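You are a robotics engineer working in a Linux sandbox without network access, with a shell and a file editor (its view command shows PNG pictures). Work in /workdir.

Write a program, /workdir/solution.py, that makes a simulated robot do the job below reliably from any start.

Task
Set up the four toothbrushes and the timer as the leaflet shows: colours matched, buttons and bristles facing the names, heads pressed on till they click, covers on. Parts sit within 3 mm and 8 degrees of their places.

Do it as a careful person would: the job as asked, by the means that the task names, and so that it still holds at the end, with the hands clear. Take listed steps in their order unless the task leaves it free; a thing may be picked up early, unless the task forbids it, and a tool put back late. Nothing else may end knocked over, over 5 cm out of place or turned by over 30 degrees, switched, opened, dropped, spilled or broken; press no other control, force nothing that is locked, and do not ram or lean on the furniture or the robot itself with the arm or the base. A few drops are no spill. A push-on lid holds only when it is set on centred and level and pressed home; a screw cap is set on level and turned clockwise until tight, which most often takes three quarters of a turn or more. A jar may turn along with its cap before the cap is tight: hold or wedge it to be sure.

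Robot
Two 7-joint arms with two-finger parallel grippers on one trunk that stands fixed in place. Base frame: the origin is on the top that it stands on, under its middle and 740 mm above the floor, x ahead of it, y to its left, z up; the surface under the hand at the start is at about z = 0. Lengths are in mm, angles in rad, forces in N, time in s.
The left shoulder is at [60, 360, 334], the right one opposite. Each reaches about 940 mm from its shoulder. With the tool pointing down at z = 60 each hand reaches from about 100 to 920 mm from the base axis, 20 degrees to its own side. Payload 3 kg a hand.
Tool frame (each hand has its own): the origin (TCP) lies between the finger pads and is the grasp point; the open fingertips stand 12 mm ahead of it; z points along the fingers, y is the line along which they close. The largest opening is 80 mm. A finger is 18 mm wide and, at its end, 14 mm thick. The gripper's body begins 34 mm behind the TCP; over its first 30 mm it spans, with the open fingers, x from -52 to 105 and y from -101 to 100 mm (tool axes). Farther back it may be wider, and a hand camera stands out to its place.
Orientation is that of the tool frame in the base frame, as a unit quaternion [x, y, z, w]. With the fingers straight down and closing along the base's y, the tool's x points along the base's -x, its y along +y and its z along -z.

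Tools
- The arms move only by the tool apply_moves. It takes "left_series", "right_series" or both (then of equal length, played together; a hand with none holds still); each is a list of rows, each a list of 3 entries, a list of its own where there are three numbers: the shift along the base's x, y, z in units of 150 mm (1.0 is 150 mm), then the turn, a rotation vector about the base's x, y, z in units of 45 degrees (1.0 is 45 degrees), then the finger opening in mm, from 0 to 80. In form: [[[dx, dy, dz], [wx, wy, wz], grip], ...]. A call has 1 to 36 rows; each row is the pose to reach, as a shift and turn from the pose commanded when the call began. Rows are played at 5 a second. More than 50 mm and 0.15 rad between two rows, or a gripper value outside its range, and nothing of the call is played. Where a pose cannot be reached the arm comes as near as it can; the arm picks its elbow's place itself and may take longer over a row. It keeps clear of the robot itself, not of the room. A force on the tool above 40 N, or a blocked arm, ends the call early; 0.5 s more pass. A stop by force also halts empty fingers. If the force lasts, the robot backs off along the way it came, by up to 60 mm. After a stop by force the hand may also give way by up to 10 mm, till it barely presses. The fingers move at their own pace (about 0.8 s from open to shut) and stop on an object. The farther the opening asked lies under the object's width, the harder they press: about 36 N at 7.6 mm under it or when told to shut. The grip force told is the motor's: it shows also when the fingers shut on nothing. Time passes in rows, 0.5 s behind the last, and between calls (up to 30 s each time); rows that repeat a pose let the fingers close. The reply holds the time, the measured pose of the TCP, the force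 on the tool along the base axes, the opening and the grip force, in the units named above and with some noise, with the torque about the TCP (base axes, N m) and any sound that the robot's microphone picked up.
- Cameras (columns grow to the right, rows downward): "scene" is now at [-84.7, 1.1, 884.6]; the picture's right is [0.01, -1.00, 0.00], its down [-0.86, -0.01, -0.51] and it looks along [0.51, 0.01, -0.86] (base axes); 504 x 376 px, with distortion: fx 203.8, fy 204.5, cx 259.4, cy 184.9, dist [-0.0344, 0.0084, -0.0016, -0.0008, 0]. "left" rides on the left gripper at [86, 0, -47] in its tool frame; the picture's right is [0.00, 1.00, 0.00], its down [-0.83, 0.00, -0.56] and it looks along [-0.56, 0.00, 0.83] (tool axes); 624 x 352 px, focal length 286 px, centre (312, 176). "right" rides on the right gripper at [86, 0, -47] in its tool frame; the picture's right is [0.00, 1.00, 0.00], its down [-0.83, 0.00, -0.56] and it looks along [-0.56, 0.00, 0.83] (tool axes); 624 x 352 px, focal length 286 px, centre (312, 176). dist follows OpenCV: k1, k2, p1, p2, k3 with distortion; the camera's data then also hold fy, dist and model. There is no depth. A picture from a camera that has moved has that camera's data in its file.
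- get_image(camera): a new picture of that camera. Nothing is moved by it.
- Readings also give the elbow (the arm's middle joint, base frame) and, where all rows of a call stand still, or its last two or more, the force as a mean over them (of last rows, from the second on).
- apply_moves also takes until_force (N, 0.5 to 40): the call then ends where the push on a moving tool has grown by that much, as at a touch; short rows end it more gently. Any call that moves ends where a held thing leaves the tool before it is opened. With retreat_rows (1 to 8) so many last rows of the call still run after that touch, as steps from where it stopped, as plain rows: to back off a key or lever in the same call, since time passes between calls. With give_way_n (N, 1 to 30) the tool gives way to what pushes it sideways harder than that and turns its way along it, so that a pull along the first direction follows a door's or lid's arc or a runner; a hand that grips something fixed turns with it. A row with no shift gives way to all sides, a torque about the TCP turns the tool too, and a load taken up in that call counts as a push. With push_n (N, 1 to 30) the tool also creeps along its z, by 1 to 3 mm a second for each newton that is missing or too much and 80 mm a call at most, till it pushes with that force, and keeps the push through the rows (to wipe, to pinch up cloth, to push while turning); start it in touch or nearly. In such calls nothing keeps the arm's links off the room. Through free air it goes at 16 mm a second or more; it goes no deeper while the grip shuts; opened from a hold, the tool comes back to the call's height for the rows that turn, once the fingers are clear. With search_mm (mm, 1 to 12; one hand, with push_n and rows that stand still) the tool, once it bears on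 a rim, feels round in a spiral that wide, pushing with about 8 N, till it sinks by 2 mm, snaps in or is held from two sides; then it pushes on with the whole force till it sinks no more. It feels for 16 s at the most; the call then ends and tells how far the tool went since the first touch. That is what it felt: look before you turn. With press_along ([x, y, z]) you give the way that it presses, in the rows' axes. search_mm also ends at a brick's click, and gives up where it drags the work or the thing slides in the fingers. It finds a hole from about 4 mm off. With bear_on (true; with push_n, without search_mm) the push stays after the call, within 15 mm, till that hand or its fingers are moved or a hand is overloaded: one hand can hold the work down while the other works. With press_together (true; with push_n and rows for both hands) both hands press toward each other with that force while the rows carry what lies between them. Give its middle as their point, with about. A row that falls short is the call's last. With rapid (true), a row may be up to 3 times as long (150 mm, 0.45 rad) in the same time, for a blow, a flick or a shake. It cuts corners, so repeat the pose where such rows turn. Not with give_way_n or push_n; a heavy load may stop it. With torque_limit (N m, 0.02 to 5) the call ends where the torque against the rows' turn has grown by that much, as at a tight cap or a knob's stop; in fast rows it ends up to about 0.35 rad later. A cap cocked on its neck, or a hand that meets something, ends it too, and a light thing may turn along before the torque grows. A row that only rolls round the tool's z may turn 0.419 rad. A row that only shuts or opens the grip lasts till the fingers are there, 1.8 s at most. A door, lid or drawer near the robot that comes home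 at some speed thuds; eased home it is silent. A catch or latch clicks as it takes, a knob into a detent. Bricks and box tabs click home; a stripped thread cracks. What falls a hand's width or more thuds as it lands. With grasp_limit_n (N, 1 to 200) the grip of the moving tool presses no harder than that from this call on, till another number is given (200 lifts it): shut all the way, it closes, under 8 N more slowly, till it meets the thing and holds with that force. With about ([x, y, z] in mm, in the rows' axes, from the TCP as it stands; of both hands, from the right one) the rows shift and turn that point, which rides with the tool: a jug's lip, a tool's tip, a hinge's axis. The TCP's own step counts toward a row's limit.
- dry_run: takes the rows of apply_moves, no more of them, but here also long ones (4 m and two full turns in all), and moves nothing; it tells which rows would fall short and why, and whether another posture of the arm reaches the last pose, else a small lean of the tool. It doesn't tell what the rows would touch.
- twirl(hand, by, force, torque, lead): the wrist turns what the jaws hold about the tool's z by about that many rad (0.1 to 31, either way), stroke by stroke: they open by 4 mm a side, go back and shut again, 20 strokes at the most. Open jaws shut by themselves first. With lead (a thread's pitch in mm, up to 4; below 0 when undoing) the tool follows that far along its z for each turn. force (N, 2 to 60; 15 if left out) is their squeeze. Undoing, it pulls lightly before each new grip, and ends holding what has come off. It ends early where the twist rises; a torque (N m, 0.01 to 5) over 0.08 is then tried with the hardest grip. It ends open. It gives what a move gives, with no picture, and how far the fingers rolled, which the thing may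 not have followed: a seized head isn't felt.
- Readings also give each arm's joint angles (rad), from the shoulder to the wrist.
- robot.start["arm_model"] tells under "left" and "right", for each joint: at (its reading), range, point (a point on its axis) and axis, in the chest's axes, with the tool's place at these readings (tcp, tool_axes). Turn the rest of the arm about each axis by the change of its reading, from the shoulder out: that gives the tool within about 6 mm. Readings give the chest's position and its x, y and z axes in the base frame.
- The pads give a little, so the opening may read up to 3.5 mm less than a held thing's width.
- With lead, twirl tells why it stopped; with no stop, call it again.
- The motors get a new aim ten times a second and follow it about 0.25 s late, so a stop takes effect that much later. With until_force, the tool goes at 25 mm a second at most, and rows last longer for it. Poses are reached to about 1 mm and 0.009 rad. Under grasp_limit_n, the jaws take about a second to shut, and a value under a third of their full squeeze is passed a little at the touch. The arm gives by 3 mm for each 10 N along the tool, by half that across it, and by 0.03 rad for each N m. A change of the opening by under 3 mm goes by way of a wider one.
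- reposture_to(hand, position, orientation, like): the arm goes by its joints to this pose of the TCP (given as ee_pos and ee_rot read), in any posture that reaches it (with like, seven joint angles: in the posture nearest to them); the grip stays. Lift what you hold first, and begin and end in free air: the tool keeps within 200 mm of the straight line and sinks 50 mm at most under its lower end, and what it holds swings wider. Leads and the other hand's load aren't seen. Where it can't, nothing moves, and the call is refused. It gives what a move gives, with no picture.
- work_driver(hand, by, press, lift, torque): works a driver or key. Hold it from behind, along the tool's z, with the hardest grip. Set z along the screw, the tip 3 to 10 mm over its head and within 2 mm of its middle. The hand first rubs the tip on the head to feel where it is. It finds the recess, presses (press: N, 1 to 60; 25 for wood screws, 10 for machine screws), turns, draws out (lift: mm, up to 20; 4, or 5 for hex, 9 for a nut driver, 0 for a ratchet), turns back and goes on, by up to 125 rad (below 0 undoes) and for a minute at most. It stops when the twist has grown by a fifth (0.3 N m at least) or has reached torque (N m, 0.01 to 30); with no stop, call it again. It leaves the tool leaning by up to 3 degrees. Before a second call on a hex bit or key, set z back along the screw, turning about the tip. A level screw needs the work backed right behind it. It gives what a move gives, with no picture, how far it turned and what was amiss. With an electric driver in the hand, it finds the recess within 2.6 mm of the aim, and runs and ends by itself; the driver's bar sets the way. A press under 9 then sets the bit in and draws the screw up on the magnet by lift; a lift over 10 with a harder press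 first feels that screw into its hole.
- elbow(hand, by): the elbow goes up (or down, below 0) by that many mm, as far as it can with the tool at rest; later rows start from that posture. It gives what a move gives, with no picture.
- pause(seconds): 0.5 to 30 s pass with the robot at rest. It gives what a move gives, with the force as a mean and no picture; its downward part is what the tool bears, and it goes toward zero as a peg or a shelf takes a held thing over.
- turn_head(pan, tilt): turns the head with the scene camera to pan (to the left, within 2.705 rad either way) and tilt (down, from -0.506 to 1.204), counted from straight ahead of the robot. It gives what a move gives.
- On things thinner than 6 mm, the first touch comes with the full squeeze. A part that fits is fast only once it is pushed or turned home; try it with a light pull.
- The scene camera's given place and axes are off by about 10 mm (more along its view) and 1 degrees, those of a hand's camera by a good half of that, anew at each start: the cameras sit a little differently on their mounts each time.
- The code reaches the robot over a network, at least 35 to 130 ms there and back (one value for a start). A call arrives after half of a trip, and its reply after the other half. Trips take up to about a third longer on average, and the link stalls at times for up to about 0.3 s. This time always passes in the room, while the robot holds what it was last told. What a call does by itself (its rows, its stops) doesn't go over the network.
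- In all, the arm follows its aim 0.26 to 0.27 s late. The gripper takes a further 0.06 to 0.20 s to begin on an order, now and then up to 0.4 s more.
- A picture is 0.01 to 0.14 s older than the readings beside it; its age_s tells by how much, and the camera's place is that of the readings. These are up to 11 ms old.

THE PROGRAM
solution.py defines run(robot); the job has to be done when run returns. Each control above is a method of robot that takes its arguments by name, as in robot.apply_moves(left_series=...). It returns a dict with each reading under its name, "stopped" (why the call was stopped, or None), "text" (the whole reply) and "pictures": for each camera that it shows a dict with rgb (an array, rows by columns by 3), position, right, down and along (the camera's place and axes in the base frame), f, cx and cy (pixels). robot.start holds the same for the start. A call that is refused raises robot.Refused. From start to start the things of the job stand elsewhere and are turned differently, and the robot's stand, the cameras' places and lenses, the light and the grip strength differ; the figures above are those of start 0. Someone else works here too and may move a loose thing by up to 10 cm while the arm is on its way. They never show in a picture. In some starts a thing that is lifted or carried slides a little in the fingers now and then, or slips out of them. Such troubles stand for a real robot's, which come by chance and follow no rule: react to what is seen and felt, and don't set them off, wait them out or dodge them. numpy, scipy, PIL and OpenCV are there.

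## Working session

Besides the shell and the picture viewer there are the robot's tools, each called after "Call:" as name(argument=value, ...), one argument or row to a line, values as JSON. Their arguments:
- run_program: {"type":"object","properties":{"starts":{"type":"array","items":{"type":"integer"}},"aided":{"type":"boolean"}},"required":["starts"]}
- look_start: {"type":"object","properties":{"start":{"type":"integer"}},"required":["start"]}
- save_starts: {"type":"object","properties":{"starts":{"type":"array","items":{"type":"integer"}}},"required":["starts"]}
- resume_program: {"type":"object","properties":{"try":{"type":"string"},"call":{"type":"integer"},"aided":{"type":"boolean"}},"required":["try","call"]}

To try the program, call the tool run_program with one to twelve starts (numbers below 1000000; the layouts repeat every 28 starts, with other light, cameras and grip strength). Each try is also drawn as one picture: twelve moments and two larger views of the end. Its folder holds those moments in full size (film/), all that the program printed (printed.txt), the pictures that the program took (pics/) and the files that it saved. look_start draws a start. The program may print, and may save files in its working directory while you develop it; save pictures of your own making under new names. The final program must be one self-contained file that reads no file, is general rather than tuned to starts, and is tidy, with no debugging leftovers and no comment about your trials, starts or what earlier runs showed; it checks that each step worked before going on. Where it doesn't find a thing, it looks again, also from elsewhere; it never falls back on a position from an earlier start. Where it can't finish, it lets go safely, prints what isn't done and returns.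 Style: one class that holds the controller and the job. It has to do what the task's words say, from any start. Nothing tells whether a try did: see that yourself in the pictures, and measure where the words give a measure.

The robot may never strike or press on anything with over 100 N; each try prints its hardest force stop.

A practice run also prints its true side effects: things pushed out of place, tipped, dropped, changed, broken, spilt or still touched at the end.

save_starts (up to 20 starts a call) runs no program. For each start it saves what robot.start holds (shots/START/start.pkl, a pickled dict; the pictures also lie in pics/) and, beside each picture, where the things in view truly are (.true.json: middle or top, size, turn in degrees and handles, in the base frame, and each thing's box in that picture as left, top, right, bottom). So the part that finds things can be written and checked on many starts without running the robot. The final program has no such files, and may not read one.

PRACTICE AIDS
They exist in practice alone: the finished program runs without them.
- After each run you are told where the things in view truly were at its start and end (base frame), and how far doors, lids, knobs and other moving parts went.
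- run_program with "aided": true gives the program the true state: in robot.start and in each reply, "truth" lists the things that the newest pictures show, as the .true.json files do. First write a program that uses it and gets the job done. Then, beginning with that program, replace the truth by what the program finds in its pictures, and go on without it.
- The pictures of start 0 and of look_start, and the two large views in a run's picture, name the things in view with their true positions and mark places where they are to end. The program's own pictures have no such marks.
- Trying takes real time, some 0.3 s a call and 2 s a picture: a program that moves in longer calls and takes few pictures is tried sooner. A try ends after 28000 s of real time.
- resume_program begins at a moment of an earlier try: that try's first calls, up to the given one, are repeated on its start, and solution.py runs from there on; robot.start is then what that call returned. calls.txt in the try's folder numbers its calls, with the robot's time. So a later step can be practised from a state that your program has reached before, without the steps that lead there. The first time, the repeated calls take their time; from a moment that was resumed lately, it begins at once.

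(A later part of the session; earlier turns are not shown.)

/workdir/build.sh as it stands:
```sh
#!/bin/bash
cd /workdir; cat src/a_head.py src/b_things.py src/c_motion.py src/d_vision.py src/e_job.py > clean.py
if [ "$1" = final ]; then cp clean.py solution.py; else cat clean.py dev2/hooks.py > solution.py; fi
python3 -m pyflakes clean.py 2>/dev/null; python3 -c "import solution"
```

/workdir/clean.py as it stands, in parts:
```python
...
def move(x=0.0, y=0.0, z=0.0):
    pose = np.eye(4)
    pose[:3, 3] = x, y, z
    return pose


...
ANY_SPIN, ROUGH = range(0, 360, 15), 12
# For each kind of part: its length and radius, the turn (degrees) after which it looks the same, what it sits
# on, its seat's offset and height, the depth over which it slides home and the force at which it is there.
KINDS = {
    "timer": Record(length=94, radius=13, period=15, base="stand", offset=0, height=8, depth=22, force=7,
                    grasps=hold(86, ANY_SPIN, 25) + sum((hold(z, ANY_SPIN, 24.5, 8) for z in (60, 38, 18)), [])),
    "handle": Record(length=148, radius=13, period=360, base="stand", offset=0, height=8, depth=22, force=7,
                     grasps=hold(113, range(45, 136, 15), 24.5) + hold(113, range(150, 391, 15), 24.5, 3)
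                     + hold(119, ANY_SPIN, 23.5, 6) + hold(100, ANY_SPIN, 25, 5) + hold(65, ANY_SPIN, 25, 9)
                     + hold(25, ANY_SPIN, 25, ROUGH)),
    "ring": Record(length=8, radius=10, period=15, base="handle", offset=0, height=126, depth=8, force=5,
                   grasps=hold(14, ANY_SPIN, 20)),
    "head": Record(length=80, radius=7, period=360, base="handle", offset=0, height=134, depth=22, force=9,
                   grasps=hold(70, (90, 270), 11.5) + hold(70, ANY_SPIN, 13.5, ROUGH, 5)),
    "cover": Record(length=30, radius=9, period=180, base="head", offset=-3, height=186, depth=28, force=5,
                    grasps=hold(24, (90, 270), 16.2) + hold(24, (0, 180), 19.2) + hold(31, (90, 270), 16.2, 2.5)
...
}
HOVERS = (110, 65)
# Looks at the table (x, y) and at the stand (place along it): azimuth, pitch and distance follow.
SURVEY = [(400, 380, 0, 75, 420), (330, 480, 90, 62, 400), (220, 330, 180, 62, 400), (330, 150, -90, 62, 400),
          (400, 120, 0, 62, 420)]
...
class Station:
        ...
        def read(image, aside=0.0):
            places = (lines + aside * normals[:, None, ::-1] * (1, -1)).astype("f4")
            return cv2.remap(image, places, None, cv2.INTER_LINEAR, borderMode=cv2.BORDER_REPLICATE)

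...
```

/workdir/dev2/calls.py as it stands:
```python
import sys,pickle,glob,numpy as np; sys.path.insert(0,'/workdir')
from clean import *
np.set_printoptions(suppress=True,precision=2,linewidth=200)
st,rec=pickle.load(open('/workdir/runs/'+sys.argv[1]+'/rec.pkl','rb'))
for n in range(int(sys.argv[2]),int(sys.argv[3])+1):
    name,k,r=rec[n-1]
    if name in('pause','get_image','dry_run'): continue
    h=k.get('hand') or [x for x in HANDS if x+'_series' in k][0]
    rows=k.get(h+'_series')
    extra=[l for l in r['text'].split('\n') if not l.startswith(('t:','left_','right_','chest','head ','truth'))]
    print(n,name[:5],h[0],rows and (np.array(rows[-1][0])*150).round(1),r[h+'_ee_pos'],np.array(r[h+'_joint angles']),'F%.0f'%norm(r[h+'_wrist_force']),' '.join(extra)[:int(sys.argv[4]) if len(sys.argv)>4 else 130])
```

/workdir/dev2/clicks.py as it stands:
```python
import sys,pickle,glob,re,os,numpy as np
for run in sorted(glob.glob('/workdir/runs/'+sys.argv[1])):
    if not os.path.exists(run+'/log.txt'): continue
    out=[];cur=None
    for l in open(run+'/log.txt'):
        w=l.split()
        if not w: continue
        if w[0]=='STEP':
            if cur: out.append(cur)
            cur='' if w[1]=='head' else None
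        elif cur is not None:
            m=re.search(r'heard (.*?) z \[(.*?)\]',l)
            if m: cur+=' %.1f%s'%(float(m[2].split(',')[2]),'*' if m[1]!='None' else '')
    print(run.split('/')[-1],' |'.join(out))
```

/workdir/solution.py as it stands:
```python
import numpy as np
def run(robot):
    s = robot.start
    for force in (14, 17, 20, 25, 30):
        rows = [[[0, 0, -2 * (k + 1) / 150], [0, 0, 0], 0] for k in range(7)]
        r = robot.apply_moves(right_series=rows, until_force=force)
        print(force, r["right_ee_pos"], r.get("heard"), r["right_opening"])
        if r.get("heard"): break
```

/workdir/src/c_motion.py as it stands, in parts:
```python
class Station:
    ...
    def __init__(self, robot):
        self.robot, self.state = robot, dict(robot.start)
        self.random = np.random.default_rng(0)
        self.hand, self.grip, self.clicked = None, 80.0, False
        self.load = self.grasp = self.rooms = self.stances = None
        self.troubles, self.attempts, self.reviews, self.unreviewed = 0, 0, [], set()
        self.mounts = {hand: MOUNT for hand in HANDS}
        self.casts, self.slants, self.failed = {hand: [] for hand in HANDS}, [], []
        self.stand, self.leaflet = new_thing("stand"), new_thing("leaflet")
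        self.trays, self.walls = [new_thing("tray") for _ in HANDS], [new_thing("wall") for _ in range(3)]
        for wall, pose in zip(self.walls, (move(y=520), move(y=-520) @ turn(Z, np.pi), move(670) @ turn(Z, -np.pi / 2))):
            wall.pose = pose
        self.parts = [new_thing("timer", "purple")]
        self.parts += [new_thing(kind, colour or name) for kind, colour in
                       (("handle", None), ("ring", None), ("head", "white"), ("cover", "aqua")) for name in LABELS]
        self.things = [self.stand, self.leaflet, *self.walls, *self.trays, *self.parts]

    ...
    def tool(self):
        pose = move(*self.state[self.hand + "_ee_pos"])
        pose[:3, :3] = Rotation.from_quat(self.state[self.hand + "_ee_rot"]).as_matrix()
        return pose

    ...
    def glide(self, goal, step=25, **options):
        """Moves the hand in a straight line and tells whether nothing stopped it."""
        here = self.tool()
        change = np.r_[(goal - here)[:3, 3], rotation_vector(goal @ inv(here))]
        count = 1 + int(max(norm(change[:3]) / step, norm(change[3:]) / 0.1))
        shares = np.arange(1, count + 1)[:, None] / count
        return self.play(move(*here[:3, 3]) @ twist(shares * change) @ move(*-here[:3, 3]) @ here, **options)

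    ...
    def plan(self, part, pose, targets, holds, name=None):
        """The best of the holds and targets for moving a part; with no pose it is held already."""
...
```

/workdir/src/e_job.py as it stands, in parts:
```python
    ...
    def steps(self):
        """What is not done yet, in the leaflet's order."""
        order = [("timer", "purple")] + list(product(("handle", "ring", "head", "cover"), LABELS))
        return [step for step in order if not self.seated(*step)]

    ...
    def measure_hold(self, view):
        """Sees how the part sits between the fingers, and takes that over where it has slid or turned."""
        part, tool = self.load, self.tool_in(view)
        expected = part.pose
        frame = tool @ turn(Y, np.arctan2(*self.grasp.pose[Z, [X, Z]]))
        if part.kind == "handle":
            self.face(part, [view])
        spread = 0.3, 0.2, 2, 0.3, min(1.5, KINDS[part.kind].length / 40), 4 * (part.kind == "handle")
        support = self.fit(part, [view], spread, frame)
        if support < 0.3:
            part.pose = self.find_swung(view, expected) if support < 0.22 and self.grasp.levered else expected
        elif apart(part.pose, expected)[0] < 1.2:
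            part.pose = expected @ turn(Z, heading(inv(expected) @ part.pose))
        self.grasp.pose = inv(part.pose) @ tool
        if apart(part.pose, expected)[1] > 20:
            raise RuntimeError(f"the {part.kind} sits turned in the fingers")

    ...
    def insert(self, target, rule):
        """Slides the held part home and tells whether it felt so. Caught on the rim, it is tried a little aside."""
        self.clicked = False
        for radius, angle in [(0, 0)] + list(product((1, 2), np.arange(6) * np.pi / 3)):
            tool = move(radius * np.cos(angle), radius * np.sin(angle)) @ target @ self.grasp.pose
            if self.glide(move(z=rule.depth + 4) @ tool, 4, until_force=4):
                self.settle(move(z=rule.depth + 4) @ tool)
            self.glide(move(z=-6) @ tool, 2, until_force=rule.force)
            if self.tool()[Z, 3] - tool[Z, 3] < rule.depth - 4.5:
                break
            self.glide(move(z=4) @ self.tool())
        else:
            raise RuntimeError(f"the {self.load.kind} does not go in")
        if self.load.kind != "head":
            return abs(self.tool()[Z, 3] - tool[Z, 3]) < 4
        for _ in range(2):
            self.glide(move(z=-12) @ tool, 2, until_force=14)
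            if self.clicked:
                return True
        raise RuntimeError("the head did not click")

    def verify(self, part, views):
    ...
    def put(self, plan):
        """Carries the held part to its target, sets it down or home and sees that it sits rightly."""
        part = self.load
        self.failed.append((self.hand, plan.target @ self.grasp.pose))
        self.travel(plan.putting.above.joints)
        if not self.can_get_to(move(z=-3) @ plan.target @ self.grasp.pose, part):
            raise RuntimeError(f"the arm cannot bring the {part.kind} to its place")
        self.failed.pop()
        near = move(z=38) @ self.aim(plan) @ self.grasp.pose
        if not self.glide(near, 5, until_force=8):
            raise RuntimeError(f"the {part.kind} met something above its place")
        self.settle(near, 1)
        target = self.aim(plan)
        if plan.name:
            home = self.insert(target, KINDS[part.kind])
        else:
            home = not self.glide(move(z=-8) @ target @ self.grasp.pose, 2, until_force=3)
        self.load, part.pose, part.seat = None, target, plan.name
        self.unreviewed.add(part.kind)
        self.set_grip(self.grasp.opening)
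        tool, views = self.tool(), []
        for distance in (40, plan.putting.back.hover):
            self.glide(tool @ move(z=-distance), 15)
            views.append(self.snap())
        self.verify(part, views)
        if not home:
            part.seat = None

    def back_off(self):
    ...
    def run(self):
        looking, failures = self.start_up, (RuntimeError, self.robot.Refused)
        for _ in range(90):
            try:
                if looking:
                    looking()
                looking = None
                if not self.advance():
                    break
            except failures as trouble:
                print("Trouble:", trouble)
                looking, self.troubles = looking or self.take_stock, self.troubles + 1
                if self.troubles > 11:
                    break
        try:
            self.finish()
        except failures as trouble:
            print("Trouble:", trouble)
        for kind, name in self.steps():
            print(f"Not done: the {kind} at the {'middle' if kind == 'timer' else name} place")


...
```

```bash
cd /workdir; python3 - <<'E'
import re
def sub(f,a,b):
    s=open(f).read(); assert s.count(a)==1,(f,a,s.count(a)); open(f,'w').write(s.replace(a,b))
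b='src/b_things.py'; e='src/e_job.py'; c='src/c_motion.py'
sub(b,'''# For each kind of part: its length and radius, the turn (degrees) after which it looks the same, what it sits
# on, its seat's offset and height, the depth over which it slides home and the force at which it is there.''',
'''# For each kind of part: its length and radius, the turn (degrees) after which it looks the same, what it sits
# on, its seat's offset and height, the depth over which it slides home, the force at which it is there and how
# far (degrees) it tends to sway between the fingers.''')
sub(b,'''"timer": Record(length=94, radius=13, period=15, base="stand", offset=0, height=8, depth=22, force=7,''','''"timer": Record(length=94, radius=13, period=15, base="stand", offset=0, height=8, depth=22, force=7, sway=1.5,''')
sub(b,'''period=360, base="stand", offset=0, height=8, depth=22, force=7,''','''period=360, base="stand", offset=0, height=8, depth=22, force=7, sway=1.5,''')
sub(b,'''height=126, depth=8, force=5,''','''height=126, depth=8, force=5, sway=0.2,''')
sub(b,'''height=134, depth=22, force=9,''','''height=134, depth=22, force=9, sway=0.3,''')
sub(b,'''height=186, depth=28, force=5,''','''height=186, depth=28, force=5, sway=0.75,''')
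sub(b,'''HOVERS = (110, 65)
''','''HOVERS = (110, 65)
CLICK_FORCES = (15, 21, 27, 33)
''')
sub(e,'''min(1.5, KINDS[part.kind].length / 40), 4''','''KINDS[part.kind].sway, 4''')
sub(e,'''        for _ in range(2):
            self.glide(move(z=-12) @ tool, 2, until_force=14)
            if self.clicked:
                return True
        raise RuntimeError("the head did not click")
''','''        for force in CLICK_FORCES:
            self.glide(move(z=-16) @ self.tool(), 2, until_force=force)
            if self.clicked:
                return True
        return False
''')
sub(e,'''        if not home:
            part.seat = None
''','''        if part.kind == "head" and plan.name and not home:
            self.faults.append(f"the head at the {plan.name} place did not click")
        elif not home:
            part.seat = None
''')
sub(e,'''        for kind, name in self.steps():
            print(f"Not done: the {kind} at the {'middle' if kind == 'timer' else name} place")
''','''        self.faults += [f"the {kind} at the {'middle' if kind == 'timer' else name} place" for kind, name in self.steps()]
        for fault in self.faults:
            print("Not done:", fault)
''')
sub(c,'''        self.troubles, self.attempts, self.reviews, self.unreviewed = 0, 0, [], set()
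''','''        self.troubles, self.attempts, self.reviews, self.unreviewed, self.faults = 0, 0, [], set(), []
''')
E
./build.sh; grep -n 'clicked' clean.py; grep -h -A3 'heard snap' runs/034_start6013/log.txt | head -8 | cut -c1-200; python3 dev2/calls.py 034_start6013 1 2000 300 | grep -B2 -i 'snap' | head -9 | cut -c1-400
```

```text
354:        self.hand, self.grip, self.clicked = None, 80.0, False
373:        self.clicked |= any(word in str(reply.get("heard")) for word in ("snap", "click"))
1225:        self.clicked = False
1240:            if self.clicked:
  #581 apply_moves stopped stopped in row 7 (left hand): the force on the tool changed by as much as was asked; the c heard snap z [374.1, 192.4, 204.5] F [-0.1, -0.1, 0.4] open 11.5
  insert True calls 7 click True err [0.1 0.8 0.2 -0.3 0.3 -0.1]
  #588 p109 refine head:white T sup 0.62 [373.1 193.4 134.0 -0.0 -0.0 -98.2] moved 0.9 
STEP head pink #588 t=770
--
  #627 apply_moves stopped stopped in row 7 (left hand): the force on the tool changed by as much as was asked; the c heard snap z [363.8, 137.8, 204.1] F [0.3, 0.3, 0.1] open 11.6
  insert True calls 7 click True err [0.7 -0.1 0.0 0.1 -0.1 -0.1]
  #634 p116 refine head:white T sup 0.64 [364.6 138.1 134.0 -0.0 -0.0 -99.1] moved 0.1 
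579 apply l [-0.5 -0.3  0.5] [372.7, 193.6, 230.7] [ 0.48 -0.44  0.01  2.81  0.    0.77  0.33] F1 left joints allow a turn about the tool's z of: [4.712, -2.443]
580 apply l [  0.4  -0.5 -32.4] [373.7, 192.1, 209.5] [ 0.48 -0.38  0.01  2.83  0.    0.7   0.33] F1 left joints allow a turn about the tool's z of: [4.712, -2.443] stopped in row 15 (left hand): the force on the tool changed by as much as was asked; the commanded pose now lies on the row's line, as far along as the tool got
581 apply l [ -0.6   1.  -17.2] [374.1, 192.4, 204.5] [ 0.48 -0.37  0.02  2.83 -0.    0.69  0.33] F0 left joints allow a turn about the tool's z of: [4.712, -2.443] heard: snap stopped in row 7 (left hand): the force on the tool changed by as much as was asked; the commanded pose now lies on the row's line, as far along as the tool got
--
625 apply l [-0.2 -0.6 -0.1] [364.2, 137.8, 230.1] [ 0.68 -0.37 -0.04  2.75 -0.03  0.76  0.49] F0 left joints allow a turn about the tool's z of: [4.887, -2.269]
626 apply l [ -0.1   0.5 -32. ] [364.4, 138.1, 208.7] [ 0.67 -0.32 -0.04  2.77 -0.03  0.68  0.49] F1 left joints allow a turn about the tool's z of: [4.887, -2.443] stopped in row 15 (left hand): the force on the tool changed by as much as was asked; the commanded pose now lies on the row's line, as far along as the tool got
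627 apply l [ -0.3   0.2 -16.6] [363.8, 137.8, 204.1] [ 0.67 -0.3  -0.04  2.78 -0.03  0.66  0.49] F0 left joints allow a turn about the tool's z of: [4.887, -1.745] heard: snap stopped in row 7 (left hand): the force on the tool changed by as much as was asked; the commanded pose now lies on the row's line, as far along as the tool got
--
669 apply r [ 0.2  0.3 -0.5] [347.1, 27.4, 232.1] [ 1.06  0.01 -0.19  2.31  0.26  0.97 -2.28] F1 right joints allow a turn about the tool's z of: [4.189, -1.222]Traceback (most recent call last):
  File "/workdir/dev2/calls.py", line 6, in <module>
    name,k,r=rec[n-1]
             ~~~^^^^^
IndexError: list index out of range
```

```bash
cd /workdir; sed -i 's/self.glide(move(z=-16) @ self.tool(), 2, until_force=force)/self.glide(move(z=-6 - force \/ 2) @ tool, 2, until_force=force)/' src/e_job.py; ./build.sh; grep -n 'force / 2' clean.py; tail -3 solution.py
```

```text
1239:            self.glide(move(z=-6 - force / 2) @ tool, 2, until_force=force)
    except Exception: _log(_tb.format_exc()); print(_tb.format_exc()[-120:])
    finally:
        open('log.txt', 'w').write('\n'.join(_LOG) + '\n'); _pickle.dump((_slim(robot.start), _REC), open('rec.pkl', 'wb')); print('real', round(_time.time() - t))
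```

Call:
run_program(
  starts=[7000,7001,7002,7003,7004,7005,7006,7007,7008,7009,7010,7011],
)

```text
start 7000: the program ran to its end; ended at 978 s after 858 calls; force stops 0; side effects: none; picture: runs/037_start7000/film.png
truly, at the start (base frame, mm): stone toothbrush stand middle [284.0, 88.0, 15.0], turned 13.0 degrees; blue toothbrush handle middle [407.0, 322.0, 78.0], turned -89.0 degrees; blue marker ring middle [316.0, 376.0, 14.0], turned -89.0 degrees; bristle cover middle [431.0, -126.0, 15.0], turned -151.0 degrees; pink toothbrush handle middle [405.0, 434.0, 78.0], turned -89.0 degrees; bristle cover middle [404.0, -329.0, 19.0], turned 18.0 degrees; green toothbrush handle middle [407.0, 266.0, 78.0], turned -89.0 degrees; green marker ring middle [315.0, 432.0, 14.0], turned -89.0 degrees; bristle cover middle [449.0, -31.0, 15.0], turned 69.0 degrees; orange toothbrush handle middle [406.0, 378.0, 78.0], turned -89.0 degrees; orange marker ring middle [317.0, 320.0, 14.0], turned -89.0 degrees; bristle cover middle [286.0, -434.0, 15.0], turned 68.0 degrees; sand timer middle [435.0, -210.0, 51.0], turned -92.0 degrees; brush head middle [355.0, -201.0, 44.0], turned -90.0 degrees; brush head middle [355.0, -257.0, 44.0], turned -90.0 degrees; brush head middle [355.0, -313.0, 44.0], turned -90.0 degrees
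truly, at the end (base frame, mm): stone toothbrush stand middle [284.0, 88.0, 15.0], turned 13.0 degrees; blue toothbrush handle middle [172.0, 72.0, 82.0], turned 12.0 degrees; blue marker ring middle [172.0, 71.0, 130.0], turned 179.0 degrees; bristle cover middle [173.0, 69.0, 201.0], turned -167.0 degrees; pink toothbrush handle middle [228.0, 85.0, 82.0], turned 16.0 degrees; pink marker ring middle [228.0, 85.0, 130.0], turned -106.0 degrees; bristle cover middle [229.0, 82.0, 201.0], turned 13.0 degrees; green toothbrush handle middle [337.0, 111.0, 82.0], turned 12.0 degrees; green marker ring middle [337.0, 110.0, 130.0], turned -153.0 degrees; bristle cover middle [337.0, 108.0, 201.0], turned -167.0 degrees; orange toothbrush handle middle [391.0, 124.0, 82.0], turned 13.0 degrees; orange marker ring middle [391.0, 124.0, 130.0], turned -108.0 degrees; bristle cover middle [392.0, 121.0, 201.0], turned 13.0 degrees; sand timer middle [282.0, 98.0, 55.0], turned -49.0 degrees; brush head middle [173.0, 70.0, 174.0], turned 13.0 degrees; brush head middle [228.0, 83.0, 174.0], turned 13.0 degrees
real 1597

start 7001: the program ran to its end; ended at 1100 s after 964 calls; force stops 0; side effects: none; picture: runs/037_start7001/film.png
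truly, at the start (base frame, mm): stone toothbrush stand middle [232.0, -63.0, 15.0], turned -53.0 degrees; blue toothbrush handle middle [359.0, 209.0, 78.0], turned -87.0 degrees; blue marker ring middle [266.0, 261.0, 14.0], turned -87.0 degrees; bristle cover middle [279.0, -473.0, 19.0], turned 179.0 degrees; pink toothbrush handle middle [353.0, 321.0, 78.0], turned -87.0 degrees; pink marker ring middle [272.0, 149.0, 14.0], turned -87.0 degrees; bristle cover middle [393.0, -330.0, 19.0], turned -59.0 degrees; green toothbrush handle middle [362.0, 153.0, 78.0], turned -87.0 degrees; green marker ring middle [263.0, 316.0, 14.0], turned -87.0 degrees; orange toothbrush handle middle [356.0, 265.0, 78.0], turned -87.0 degrees; orange marker ring middle [269.0, 205.0, 14.0], turned -87.0 degrees; bristle cover middle [190.0, -281.0, 15.0], turned 67.0 degrees; sand timer middle [262.0, -324.0, 21.0], turned -116.0 degrees; brush head middle [321.0, -311.0, 44.0], turned -90.0 degrees; brush head middle [321.0, -367.0, 44.0], turned -90.0 degrees; brush head middle [322.0, -423.0, 44.0], turned -90.0 degrees
truly, at the end (base frame, mm): stone toothbrush stand middle [232.0, -63.0, 15.0], turned -53.0 degrees; blue toothbrush handle middle [173.0, 34.0, 82.0], turned -52.0 degrees; blue marker ring middle [172.0, 34.0, 130.0], turned -93.0 degrees; bristle cover middle [204.0, -14.0, 201.0], turned 127.0 degrees; pink toothbrush handle middle [207.0, -12.0, 82.0], turned -53.0 degrees; pink marker ring middle [207.0, -12.0, 130.0], turned -83.0 degrees; bristle cover middle [169.0, 32.0, 201.0], turned -53.0 degrees; green toothbrush handle middle [274.0, -101.0, 82.0], turned -53.0 degrees; green marker ring middle [274.0, -102.0, 130.0], turned -25.0 degrees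; bristle cover middle [271.0, -103.0, 201.0], turned -53.0 degrees; orange toothbrush handle middle [307.0, -146.0, 82.0], turned -53.0 degrees; orange marker ring middle [307.0, -146.0, 130.0], turned 98.0 degrees; bristle cover middle [305.0, -148.0, 201.0], turned 127.0 degrees; sand timer middle [239.0, -56.0, 55.0], turned 123.0 degrees; brush head middle [272.0, -103.0, 174.0], turned -53.0 degrees; brush head middle [306.0, -147.0, 174.0], turned -53.0 degrees
real 1810

start 7002: the program ran to its end; ended at 1254 s after 989 calls; force stops 0; side effects: none; picture: runs/037_start7002/film.png
truly, at the start (base frame, mm): stone toothbrush stand middle [221.0, -44.0, 15.0], turned 164.0 degrees; blue toothbrush handle middle [406.0, 214.0, 78.0], turned -95.0 degrees; blue marker ring middle [321.0, 278.0, 14.0], turned -95.0 degrees; bristle cover middle [258.0, -250.0, 15.0], turned 62.0 degrees; pink toothbrush handle middle [415.0, 326.0, 78.0], turned -95.0 degrees; pink marker ring middle [311.0, 166.0, 14.0], turned -95.0 degrees; green toothbrush handle middle [401.0, 159.0, 78.0], turned -95.0 degrees; green marker ring middle [326.0, 334.0, 14.0], turned -95.0 degrees; bristle cover middle [427.0, -140.0, 15.0], turned 45.0 degrees; orange toothbrush handle middle [410.0, 270.0, 78.0], turned -95.0 degrees; orange marker ring middle [316.0, 222.0, 14.0], turned -95.0 degrees; bristle cover middle [410.0, -428.0, 19.0], turned 70.0 degrees; sand timer middle [492.0, -515.0, 47.0], turned 118.0 degrees; brush head middle [355.0, -301.0, 44.0], turned -90.0 degrees; brush head middle [355.0, -357.0, 44.0], turned -90.0 degrees; brush head middle [355.0, -413.0, 44.0], turned -90.0 degrees
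truly, at the end (base frame, mm): stone toothbrush stand middle [221.0, -44.0, 15.0], turned 164.0 degrees; blue toothbrush handle middle [326.0, -84.0, 82.0], turned 164.0 degrees; blue marker ring middle [326.0, -84.0, 130.0], turned 44.0 degrees; bristle cover middle [165.0, -36.0, 201.0], turned 164.0 degrees; pink toothbrush handle middle [272.0, -69.0, 82.0], turned 165.0 degrees; pink marker ring middle [271.0, -69.0, 130.0], turned 89.0 degrees; bristle cover middle [112.0, -19.0, 201.0], turned 164.0 degrees; green toothbrush handle middle [164.0, -39.0, 82.0], turned 164.0 degrees; green marker ring middle [165.0, -39.0, 130.0], turned 164.0 degrees; bristle cover middle [273.0, -66.0, 201.0], turned -16.0 degrees; orange toothbrush handle middle [111.0, -22.0, 82.0], turned 167.0 degrees; bristle cover middle [327.0, -81.0, 201.0], turned 164.0 degrees; sand timer middle [218.0, -54.0, 55.0], turned -153.0 degrees; brush head middle [165.0, -37.0, 174.0], turned 164.0 degrees; brush head middle [272.0, -67.0, 174.0], turned 164.0 degrees; brush head middle [326.0, -82.0, 174.0], turned 164.0 degrees
Trouble: the cover is not where it was seen
real 1944

start 7003: the program ran to its end; ended at 1189 s after 949 calls; force stops 0; side effects: none; picture: runs/037_start7003/film.png
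truly, at the start (base frame, mm): stone toothbrush stand middle [227.0, -48.0, 15.0], turned 47.0 degrees; blue toothbrush handle middle [402.0, 221.0, 78.0], turned -91.0 degrees; bristle cover middle [200.0, -371.0, 15.0], turned -127.0 degrees; pink toothbrush handle middle [404.0, 333.0, 78.0], turned -91.0 degrees; bristle cover middle [423.0, -93.0, 15.0], turned -63.0 degrees; green toothbrush handle middle [401.0, 165.0, 78.0], turned -91.0 degrees; bristle cover middle [401.0, -467.0, 19.0], turned -50.0 degrees; orange toothbrush handle middle [403.0, 277.0, 78.0], turned -91.0 degrees; bristle cover middle [498.0, -356.0, 15.0], turned -31.0 degrees; sand timer middle [210.0, -451.0, 47.0], turned -130.0 degrees; brush head middle [355.0, -301.0, 44.0], turned -90.0 degrees; brush head middle [355.0, -357.0, 44.0], turned -90.0 degrees; brush head middle [355.0, -413.0, 44.0], turned -90.0 degrees; brush head middle [355.0, -469.0, 44.0], turned -90.0 degrees; toothbrush leaflet middle [603.0, -10.0, 133.0], turned -85.0 degrees; brush head tray middle [355.0, -385.0, 10.0], turned -90.0 degrees
truly, at the end (base frame, mm): stone toothbrush stand middle [227.0, -48.0, 15.0], turned 47.0 degrees; blue toothbrush handle middle [144.0, -124.0, 82.0], turned 48.0 degrees; blue marker ring middle [144.0, -124.0, 130.0], turned -42.0 degrees; bristle cover middle [297.0, 40.0, 201.0], turned -132.0 degrees; pink toothbrush handle middle [181.0, -82.0, 82.0], turned 47.0 degrees; pink marker ring middle [181.0, -83.0, 130.0], turned 77.0 degrees; bristle cover middle [146.0, -126.0, 201.0], turned -132.0 degrees; green toothbrush handle middle [257.0, 0.0, 82.0], turned 48.0 degrees; green marker ring middle [257.0, 0.0, 130.0], turned -102.0 degrees; bristle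 cover middle [260.0, -2.0, 201.0], turned 47.0 degrees; orange toothbrush handle middle [295.0, 41.0, 82.0], turned 48.0 degrees; orange marker ring middle [295.0, 42.0, 130.0], turned -118.0 degrees; bristle cover middle [184.0, -85.0, 201.0], turned 47.0 degrees; sand timer middle [219.0, -41.0, 55.0], turned -98.0 degrees; brush head middle [145.0, -125.0, 174.0], turned 48.0 degrees; brush head middle [259.0, -1.0, 174.0], turned 47.0 degrees
truly, parts that move: baby oil bottle flip lid turns from 0 (shut) to 150 (open) degrees: -0 at the start, -0 to -0 on the way, -0 at the end
Trouble: the cover is not where it was seen
real 1828

start 7004: the program ran to its end; ended at 1207 s after 980 calls; force stops 0; side effects: none; picture: runs/037_start7004/film.png
truly, at the start (base frame, mm): stone toothbrush stand middle [208.0, -64.0, 15.0], turned 129.0 degrees; blue toothbrush handle middle [398.0, 207.0, 78.0], turned -96.0 degrees; blue marker ring middle [315.0, 272.0, 14.0], turned -96.0 degrees; bristle cover middle [393.0, -65.0, 15.0], turned -54.0 degrees; pink toothbrush handle middle [410.0, 318.0, 78.0], turned -96.0 degrees; pink marker ring middle [303.0, 161.0, 14.0], turned -96.0 degrees; bristle cover middle [431.0, -336.0, 19.0], turned 89.0 degrees; green toothbrush handle middle [393.0, 151.0, 78.0], turned -96.0 degrees; green marker ring middle [321.0, 328.0, 14.0], turned -96.0 degrees; orange toothbrush handle middle [404.0, 263.0, 78.0], turned -96.0 degrees; orange marker ring middle [309.0, 216.0, 14.0], turned -96.0 degrees; bristle cover middle [414.0, -423.0, 19.0], turned 155.0 degrees; sand timer middle [293.0, -606.0, 47.0], turned 18.0 degrees; brush head middle [352.0, -313.0, 44.0], turned -87.0 degrees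; brush head middle [354.0, -369.0, 44.0], turned -87.0 degrees; brush head middle [357.0, -425.0, 44.0], turned -87.0 degrees
truly, at the end (base frame, mm): stone toothbrush stand middle [208.0, -64.0, 15.0], turned 129.0 degrees; blue toothbrush handle middle [270.0, -157.0, 82.0], turned 128.0 degrees; blue marker ring middle [270.0, -157.0, 130.0], turned 23.0 degrees; bristle cover middle [238.0, -112.0, 201.0], turned -52.0 degrees; pink toothbrush handle middle [235.0, -114.0, 82.0], turned 129.0 degrees; pink marker ring middle [235.0, -114.0, 130.0], turned 84.0 degrees; bristle cover middle [273.0, -155.0, 201.0], turned 128.0 degrees; green toothbrush handle middle [166.0, -26.0, 82.0], turned 128.0 degrees; green marker ring middle [165.0, -26.0, 130.0], turned 158.0 degrees; bristle cover middle [133.0, 20.0, 201.0], turned -51.0 degrees; orange toothbrush handle middle [130.0, 17.0, 82.0], turned 128.0 degrees; orange marker ring middle [130.0, 17.0, 130.0], turned -112.0 degrees; bristle cover middle [169.0, -24.0, 201.0], turned 129.0 degrees; sand timer middle [201.0, -70.0, 55.0], turned 42.0 degrees; brush head middle [272.0, -156.0, 174.0], turned 129.0 degrees; brush head middle [132.0, 19.0, 174.0], turned 129.0 degrees
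Trouble: a part slipped out of the fingers
real 1880

start 7005: the program ran to its end; ended at 1126 s after 941 calls; force stops 0; side effects: none; picture: runs/037_start7005/film.png
truly, at the start (base frame, mm): stone toothbrush stand middle [232.0, 42.0, 15.0], turned 44.0 degrees; blue toothbrush handle middle [348.0, 323.0, 78.0], turned -88.0 degrees; bristle cover middle [364.0, -445.0, 15.0], turned -128.0 degrees; pink toothbrush handle middle [345.0, 435.0, 78.0], turned -88.0 degrees; bristle cover middle [109.0, -137.0, 15.0], turned -172.0 degrees; green toothbrush handle middle [349.0, 267.0, 78.0], turned -88.0 degrees; bristle cover middle [266.0, -359.0, 19.0], turned -144.0 degrees; orange toothbrush handle middle [346.0, 379.0, 78.0], turned -88.0 degrees; bristle cover middle [181.0, -137.0, 15.0], turned -83.0 degrees; brush head middle [308.0, -200.0, 44.0], turned -90.0 degrees; brush head middle [309.0, -256.0, 44.0], turned -90.0 degrees; brush head middle [309.0, -312.0, 44.0], turned -90.0 degrees; brush head middle [309.0, -368.0, 44.0], turned -90.0 degrees; cotton bud box middle [635.0, -415.0, 20.0], turned -96.0 degrees; soap carton middle [635.0, -525.0, 17.0], turned -85.0 degrees; baby oil bottle flip lid middle [625.0, 595.0, 147.0], turned to -0.0 degrees (shut 0.0, open 150.0)
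truly, at the end (base frame, mm): stone toothbrush stand middle [232.0, 42.0, 15.0], turned 44.0 degrees; blue toothbrush handle middle [145.0, -29.0, 82.0], turned 44.0 degrees; blue marker ring middle [145.0, -29.0, 130.0], turned -16.0 degrees; bristle cover middle [188.0, 9.0, 201.0], turned -135.0 degrees; pink toothbrush handle middle [185.0, 10.0, 82.0], turned 45.0 degrees; pink marker ring middle [185.0, 10.0, 130.0], turned -90.0 degrees; bristle cover middle [147.0, -31.0, 201.0], turned -135.0 degrees; green toothbrush handle middle [265.0, 88.0, 82.0], turned 45.0 degrees; green marker ring middle [265.0, 88.0, 130.0], turned -121.0 degrees; bristle cover middle [307.0, 125.0, 201.0], turned -135.0 degrees; orange toothbrush handle middle [304.0, 127.0, 82.0], turned 43.0 degrees; orange marker ring middle [304.0, 127.0, 130.0], turned -151.0 degrees; bristle cover middle [268.0, 86.0, 201.0], turned -136.0 degrees; sand timer middle [225.0, 49.0, 55.0], turned -146.0 degrees; brush head middle [146.0, -30.0, 174.0], turned 44.0 degrees; brush head middle [186.0, 9.0, 174.0], turned 44.0 degrees
truly, parts that move: baby oil bottle flip lid turns from 0 (shut) to 150 (open) degrees: -0 at the start, -0 to -0 on the way, -0 at the end
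real 1800

start 7006: the program ran to its end; ended at 1126 s after 944 calls; force stops 0; side effects: none; picture: runs/037_start7006/film.png
truly, at the start (base frame, mm): stone toothbrush stand middle [244.0, -26.0, 15.0], turned -138.0 degrees; blue toothbrush handle middle [400.0, 257.0, 78.0], turned -90.0 degrees; blue marker ring middle [310.0, 313.0, 14.0], turned -90.0 degrees; bristle cover middle [218.0, -202.0, 15.0], turned -164.0 degrees; pink toothbrush handle middle [400.0, 369.0, 78.0], turned -90.0 degrees; pink marker ring middle [310.0, 201.0, 14.0], turned -90.0 degrees; bristle cover middle [202.0, -337.0, 15.0], turned -120.0 degrees; green toothbrush handle middle [400.0, 201.0, 78.0], turned -90.0 degrees; green marker ring middle [310.0, 369.0, 14.0], turned -90.0 degrees; bristle cover middle [408.0, -435.0, 19.0], turned 22.0 degrees; orange toothbrush handle middle [400.0, 313.0, 78.0], turned -90.0 degrees; bristle cover middle [503.0, -268.0, 15.0], turned -31.0 degrees; sand timer middle [228.0, -289.0, 47.0], turned 53.0 degrees; brush head middle [368.0, -259.0, 44.0], turned -89.0 degrees; brush head middle [369.0, -315.0, 44.0], turned -89.0 degrees; brush head middle [370.0, -371.0, 44.0], turned -89.0 degrees
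truly, at the end (base frame, mm): stone toothbrush stand middle [244.0, -26.0, 15.0], turned -138.0 degrees; blue toothbrush handle middle [334.0, 41.0, 82.0], turned -138.0 degrees; blue marker ring middle [335.0, 41.0, 130.0], turned -138.0 degrees; bristle cover middle [290.0, 6.0, 201.0], turned -138.0 degrees; pink toothbrush handle middle [292.0, 4.0, 82.0], turned -138.0 degrees; pink marker ring middle [292.0, 3.0, 130.0], turned -137.0 degrees; bristle cover middle [166.0, -106.0, 201.0], turned 42.0 degrees; green toothbrush handle middle [209.0, -71.0, 82.0], turned -137.0 degrees; green marker ring middle [209.0, -71.0, 130.0], turned -153.0 degrees; bristle cover middle [332.0, 44.0, 201.0], turned -138.0 degrees; orange toothbrush handle middle [168.0, -109.0, 82.0], turned -138.0 degrees; orange marker ring middle [167.0, -109.0, 130.0], turned 56.0 degrees; bristle cover middle [206.0, -68.0, 201.0], turned 42.0 degrees; sand timer middle [251.0, -34.0, 55.0], turned 110.0 degrees; brush head middle [207.0, -69.0, 174.0], turned -138.0 degrees; brush head middle [333.0, 43.0, 174.0], turned -138.0 degrees
Trouble: the fingers did not close well on the cover
real 1799

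start 7007: the program ran to its end; ended at 1017 s after 866 calls; force stops 0; side effects: none; picture: runs/037_start7007/film.png
truly, at the start (base frame, mm): stone toothbrush stand middle [307.0, 0.0, 15.0], turned 137.0 degrees; blue toothbrush handle middle [409.0, 314.0, 78.0], turned -90.0 degrees; blue marker ring middle [319.0, 371.0, 14.0], turned -90.0 degrees; bristle cover middle [511.0, -268.0, 15.0], turned -22.0 degrees; pink toothbrush handle middle [410.0, 426.0, 78.0], turned -90.0 degrees; pink marker ring middle [319.0, 259.0, 14.0], turned -90.0 degrees; bristle cover middle [315.0, -457.0, 15.0], turned 106.0 degrees; green toothbrush handle middle [409.0, 258.0, 78.0], turned -90.0 degrees; green marker ring middle [320.0, 427.0, 14.0], turned -90.0 degrees; bristle cover middle [212.0, -336.0, 15.0], turned 161.0 degrees; orange toothbrush handle middle [409.0, 370.0, 78.0], turned -90.0 degrees; orange marker ring middle [319.0, 315.0, 14.0], turned -90.0 degrees; bristle cover middle [414.0, -334.0, 19.0], turned -135.0 degrees; sand timer middle [211.0, -193.0, 47.0], turned -151.0 degrees; brush head middle [369.0, -204.0, 44.0], turned -94.0 degrees; brush head middle [365.0, -260.0, 44.0], turned -94.0 degrees
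truly, at the end (base frame, mm): stone toothbrush stand middle [307.0, 0.0, 15.0], turned 137.0 degrees; blue toothbrush handle middle [383.0, -83.0, 82.0], turned 138.0 degrees; blue marker ring middle [382.0, -82.0, 130.0], turned 48.0 degrees; bristle cover middle [343.0, -43.0, 201.0], turned -43.0 degrees; pink toothbrush handle middle [341.0, -45.0, 82.0], turned 137.0 degrees; pink marker ring middle [342.0, -46.0, 130.0], turned 92.0 degrees; bristle cover middle [261.0, 33.0, 201.0], turned -43.0 degrees; green toothbrush handle middle [259.0, 31.0, 82.0], turned 138.0 degrees; green marker ring middle [260.0, 30.0, 130.0], turned 167.0 degrees; bristle cover middle [220.0, 71.0, 201.0], turned 137.0 degrees; orange toothbrush handle middle [218.0, 69.0, 82.0], turned 138.0 degrees; orange marker ring middle [218.0, 68.0, 130.0], turned -132.0 degrees; bristle cover middle [385.0, -81.0, 201.0], turned -43.0 degrees; sand timer middle [301.0, -7.0, 55.0], turned -134.0 degrees; brush head middle [219.0, 70.0, 174.0], turned 137.0 degrees; brush head middle [343.0, -44.0, 174.0], turned 137.0 degrees
real 1704

start 7008: the program ran to its end; ended at 968 s after 827 calls; force stops 0; side effects: none; picture: runs/037_start7008/film.png
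truly, at the start (base frame, mm): stone toothbrush stand middle [221.0, -2.0, 15.0], turned -128.0 degrees; blue toothbrush handle middle [400.0, 307.0, 78.0], turned -90.0 degrees; bristle cover middle [430.0, -67.0, 15.0], turned -174.0 degrees; pink toothbrush handle middle [400.0, 419.0, 78.0], turned -90.0 degrees; bristle cover middle [503.0, -227.0, 15.0], turned 108.0 degrees; green toothbrush handle middle [400.0, 251.0, 78.0], turned -90.0 degrees; bristle cover middle [394.0, -449.0, 15.0], turned -123.0 degrees; orange toothbrush handle middle [400.0, 363.0, 78.0], turned -90.0 degrees; bristle cover middle [502.0, -302.0, 15.0], turned 109.0 degrees; sand timer middle [225.0, -250.0, 47.0], turned -89.0 degrees; brush head middle [355.0, -201.0, 44.0], turned -90.0 degrees; brush head middle [355.0, -257.0, 44.0], turned -90.0 degrees; brush head middle [355.0, -313.0, 44.0], turned -90.0 degrees; brush head middle [355.0, -369.0, 44.0], turned -90.0 degrees; toothbrush leaflet middle [619.0, 93.0, 133.0], turned -87.0 degrees; brush head tray middle [355.0, -285.0, 10.0], turned -90.0 degrees
truly, at the end (base frame, mm): stone toothbrush stand middle [221.0, -2.0, 15.0], turned -128.0 degrees; blue toothbrush handle middle [297.0, 80.0, 82.0], turned -128.0 degrees; blue marker ring middle [297.0, 80.0, 130.0], turned -98.0 degrees; bristle cover middle [192.0, -51.0, 201.0], turned -128.0 degrees; pink toothbrush handle middle [263.0, 36.0, 82.0], turned -127.0 degrees; pink marker ring middle [263.0, 36.0, 130.0], turned -52.0 degrees; bristle cover middle [158.0, -95.0, 201.0], turned -128.0 degrees; green toothbrush handle middle [195.0, -53.0, 82.0], turned -128.0 degrees; green marker ring middle [194.0, -53.0, 130.0], turned -143.0 degrees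; bristle cover middle [295.0, 82.0, 201.0], turned -127.0 degrees; orange toothbrush handle middle [160.0, -97.0, 82.0], turned -128.0 degrees; orange marker ring middle [160.0, -97.0, 130.0], turned -98.0 degrees; bristle cover middle [261.0, 38.0, 201.0], turned -127.0 degrees; sand timer middle [229.0, -9.0, 55.0], turned -66.0 degrees; brush head middle [296.0, 82.0, 174.0], turned -127.0 degrees; brush head middle [262.0, 38.0, 174.0], turned -128.0 degrees
truly, parts that move: baby oil bottle flip lid turns from 0 (shut) to 150 (open) degrees: -0 at the start, -0 to -0 on the way, -0 at the end
real 1626

start 7009: the program ran to its end; ended at 1365 s after 1116 calls; force stops 0; side effects: none; picture: runs/037_start7009/film.png
truly, at the start (base frame, mm): stone toothbrush stand middle [215.0, -96.0, 15.0], turned -158.0 degrees; blue toothbrush handle middle [404.0, 209.0, 78.0], turned -88.0 degrees; blue marker ring middle [311.0, 261.0, 14.0], turned -88.0 degrees; bristle cover middle [399.0, -456.0, 19.0], turned 113.0 degrees; pink toothbrush handle middle [399.0, 321.0, 78.0], turned -88.0 degrees; pink marker ring middle [316.0, 149.0, 14.0], turned -88.0 degrees; bristle cover middle [410.0, -159.0, 15.0], turned -105.0 degrees; green toothbrush handle middle [406.0, 153.0, 78.0], turned -88.0 degrees; green marker ring middle [309.0, 317.0, 14.0], turned -88.0 degrees; bristle cover middle [351.0, -590.0, 15.0], turned 120.0 degrees; orange toothbrush handle middle [401.0, 265.0, 78.0], turned -88.0 degrees; orange marker ring middle [314.0, 205.0, 14.0], turned -88.0 degrees; bristle cover middle [412.0, -303.0, 19.0], turned -136.0 degrees; sand timer middle [217.0, -226.0, 47.0], turned 97.0 degrees; brush head middle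 [355.0, -301.0, 44.0], turned -90.0 degrees; brush head middle [355.0, -357.0, 44.0], turned -90.0 degrees
truly, at the end (base frame, mm): stone toothbrush stand middle [215.0, -96.0, 15.0], turned -158.0 degrees; blue toothbrush handle middle [322.0, -64.0, 82.0], turned -157.0 degrees; blue marker ring middle [322.0, -64.0, 130.0], turned 68.0 degrees; bristle cover middle [321.0, -61.0, 201.0], turned -159.0 degrees; pink toothbrush handle middle [271.0, -84.0, 82.0], turned -158.0 degrees; pink marker ring middle [271.0, -85.0, 130.0], turned -97.0 degrees; bristle cover middle [113.0, -143.0, 201.0], turned 22.0 degrees; green toothbrush handle middle [167.0, -126.0, 82.0], turned -159.0 degrees; green marker ring middle [167.0, -125.0, 130.0], turned -38.0 degrees; bristle cover middle [166.0, -122.0, 201.0], turned -158.0 degrees; orange toothbrush handle middle [115.0, -146.0, 82.0], turned -159.0 degrees; orange marker ring middle [115.0, -147.0, 130.0], turned -23.0 degrees; bristle cover middle [270.0, -81.0, 201.0], turned -159.0 degrees; sand timer middle [218.0, -105.0, 55.0], turned 89.0 degrees; brush head middle [270.0, -82.0, 174.0], turned -159.0 degrees; brush head middle [166.0, -124.0, 174.0], turned -159.0 degrees
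Trouble: the cover is not where it was seen
real 2141

start 7010: the program ran to its end; ended at 1022 s after 885 calls; force stops 0; side effects: none; picture: runs/037_start7010/film.png
truly, at the start (base frame, mm): stone toothbrush stand middle [238.0, -55.0, 15.0], turned 17.0 degrees; blue toothbrush handle middle [395.0, 204.0, 78.0], turned -92.0 degrees; bristle cover middle [422.0, -134.0, 15.0], turned -163.0 degrees; pink toothbrush handle middle [398.0, 316.0, 78.0], turned -92.0 degrees; bristle cover middle [217.0, -330.0, 15.0], turned 137.0 degrees; green toothbrush handle middle [393.0, 148.0, 78.0], turned -92.0 degrees; bristle cover middle [244.0, -192.0, 15.0], turned -171.0 degrees; orange toothbrush handle middle [396.0, 260.0, 78.0], turned -92.0 degrees; bristle cover middle [481.0, -341.0, 15.0], turned 25.0 degrees; sand timer middle [491.0, -402.0, 47.0], turned -85.0 degrees; brush head middle [355.0, -301.0, 44.0], turned -90.0 degrees; brush head middle [355.0, -357.0, 44.0], turned -90.0 degrees; brush head middle [355.0, -413.0, 44.0], turned -90.0 degrees; brush head middle [355.0, -469.0, 44.0], turned -90.0 degrees; toothbrush leaflet middle [573.0, -57.0, 133.0], turned -90.0 degrees; baby oil bottle flip lid middle [675.0, 495.0, 147.0], turned to -0.0 degrees (shut 0.0, open 150.0)
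truly, at the end (base frame, mm): stone toothbrush stand middle [238.0, -55.0, 15.0], turned 17.0 degrees; blue toothbrush handle middle [128.0, -78.0, 82.0], turned 13.0 degrees; blue marker ring middle [128.0, -78.0, 130.0], turned -65.0 degrees; bristle cover middle [129.0, -80.0, 201.0], turned -163.0 degrees; pink toothbrush handle middle [181.0, -61.0, 82.0], turned 17.0 degrees; pink marker ring middle [181.0, -61.0, 130.0], turned 77.0 degrees; bristle cover middle [343.0, -16.0, 201.0], turned -163.0 degrees; green toothbrush handle middle [289.0, -29.0, 82.0], turned 17.0 degrees; green marker ring middle [289.0, -29.0, 130.0], turned -78.0 degrees; bristle cover middle [290.0, -31.0, 201.0], turned -163.0 degrees; orange toothbrush handle middle [343.0, -13.0, 82.0], turned 17.0 degrees; orange marker ring middle [342.0, -13.0, 130.0], turned -103.0 degrees; bristle cover middle [183.0, -64.0, 201.0], turned 17.0 degrees; sand timer middle [235.0, -44.0, 55.0], turned -23.0 degrees; brush head middle [182.0, -63.0, 174.0], turned 17.0 degrees; brush head middle [290.0, -31.0, 174.0], turned 17.0 degrees
truly, parts that move: baby oil bottle flip lid turns from 0 (shut) to 150 (open) degrees: -0 at the start, -0 to -0 on the way, -0 at the end
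real 1662

start 7011: the program ran to its end; ended at 1057 s after 890 calls; force stops 0; side effects: none; picture: runs/037_start7011/film.png
truly, at the start (base frame, mm): stone toothbrush stand middle [255.0, 134.0, 15.0], turned 180.0 degrees; blue toothbrush handle middle [412.0, 307.0, 78.0], turned -87.0 degrees; bristle cover middle [215.0, -72.0, 15.0], turned -130.0 degrees; pink toothbrush handle middle [406.0, 419.0, 78.0], turned -87.0 degrees; bristle cover middle [217.0, -347.0, 15.0], turned -25.0 degrees; green toothbrush handle middle [415.0, 252.0, 78.0], turned -87.0 degrees; bristle cover middle [401.0, -256.0, 19.0], turned -46.0 degrees; orange toothbrush handle middle [409.0, 363.0, 78.0], turned -87.0 degrees; bristle cover middle [223.0, -207.0, 15.0], turned -40.0 degrees; sand timer middle [274.0, -184.0, 51.0], turned 114.0 degrees; brush head middle [355.0, -201.0, 44.0], turned -90.0 degrees; brush head middle [355.0, -257.0, 44.0], turned -90.0 degrees; brush head middle [355.0, -313.0, 44.0], turned -90.0 degrees; brush head middle [355.0, -369.0, 44.0], turned -90.0 degrees; toothbrush leaflet middle [612.0, -20.0, 133.0], turned -96.0 degrees; handle tray middle [365.0, 333.0, 10.0], turned -87.0 degrees
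truly, at the end (base frame, mm): stone toothbrush stand middle [255.0, 134.0, 15.0], turned 180.0 degrees; blue toothbrush handle middle [367.0, 124.0, 82.0], turned 180.0 degrees; blue marker ring middle [367.0, 124.0, 130.0], turned -135.0 degrees; bristle cover middle [312.0, 127.0, 201.0], turned 180.0 degrees; pink toothbrush handle middle [311.0, 124.0, 82.0], turned 180.0 degrees; pink marker ring middle [311.0, 124.0, 130.0], turned -89.0 degrees; bristle cover middle [143.0, 128.0, 201.0], turned 0.0 degrees; green toothbrush handle middle [200.0, 125.0, 82.0], turned 180.0 degrees; green marker ring middle [200.0, 125.0, 130.0], turned 164.0 degrees; bristle cover middle [367.0, 127.0, 201.0], turned -1.0 degrees; orange toothbrush handle middle [143.0, 125.0, 82.0], turned -179.0 degrees; orange marker ring middle [143.0, 125.0, 130.0], turned -150.0 degrees; bristle cover middle [199.0, 128.0, 201.0], turned 180.0 degrees; sand timer middle [255.0, 125.0, 55.0], turned -52.0 degrees; brush head middle [367.0, 126.0, 174.0], turned 179.0 degrees; brush head middle [311.0, 126.0, 174.0], turned -180.0 degrees
real 1725
```

```bash
cd /workdir; ls runs | grep 037; for r in runs/037_*; do echo "$(basename $r): $(grep -c '^STEP' $r/log.txt) steps; $(grep '^!!' $r/log.txt | cut -c4- | tr '\n' ';')"; done; python3 dev2/clicks.py '037*' | cut -c1-120; df -h /workdir | tail -1
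```

```text
026_start3037
028_start4037
035_start4037
037_start7000
037_start7001
037_start7002
037_start7003
037_start7004
037_start7005
037_start7006
037_start7007
037_start7008
037_start7009
037_start7010
037_start7011
037_start7000: 22 steps; 
037_start7001: 22 steps; 
037_start7002: 26 steps; advance the cover is not where it was seen;
037_start7003: 24 steps; advance the cover is not where it was seen;
037_start7004: 23 steps; advance a part slipped out of the fingers;
037_start7005: 22 steps; 
037_start7006: 22 steps; advance the fingers did not close well on the cover;
037_start7007: 20 steps; 
037_start7008: 20 steps; 
037_start7009: 24 steps; advance the cover is not where it was seen;
037_start7010: 20 steps; 
037_start7011: 20 steps; 
037_start7000  209.1 203.9* | 208.4 203.9* | 208.3 204.0* | 208.6 204.0*
037_start7001  208.7 204.3* | 208.8 204.9* | 208.6 203.7* | 208.7 204.3*
037_start7002  208.2 203.8* | 208.9 204.5* | 208.1 203.6* | 71.2 | 208.4 204.0*
037_start7003  208.8 204.2* | 209.2 204.8* | 208.3 203.8* | 208.7 203.8*
037_start7004  208.0 203.4* | 207.8 203.4* | 209.3 204.8* | 208.5 204.0*
037_start7005  207.5 203.3* | 209.2 204.4* | 209.1 204.5* | 207.9 203.4*
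037_start7006  209.4 204.5* | 208.8 204.1* | 209.0 204.0* | 208.6 204.0*
037_start7007  209.6 205.0* | 219.8 213.8* | 207.9 203.8* | 208.4 203.8*
037_start7008  208.9 204.0* | 207.8 203.0* | 208.5 204.1* | 209.5 204.8*
037_start7009  208.4 203.8* | 207.8 203.5* | 208.1 203.8* | 69.9 | 208.8 204.1*
037_start7010  207.6 203.6* | 207.8 203.4* | 208.3 204.1* | 208.1 203.5*
037_start7011  208.3 203.7* | 209.5 204.7* | 208.3 204.0* | 208.3 203.9*
/dev/vda        252G  3.8G   78G   5% /
```

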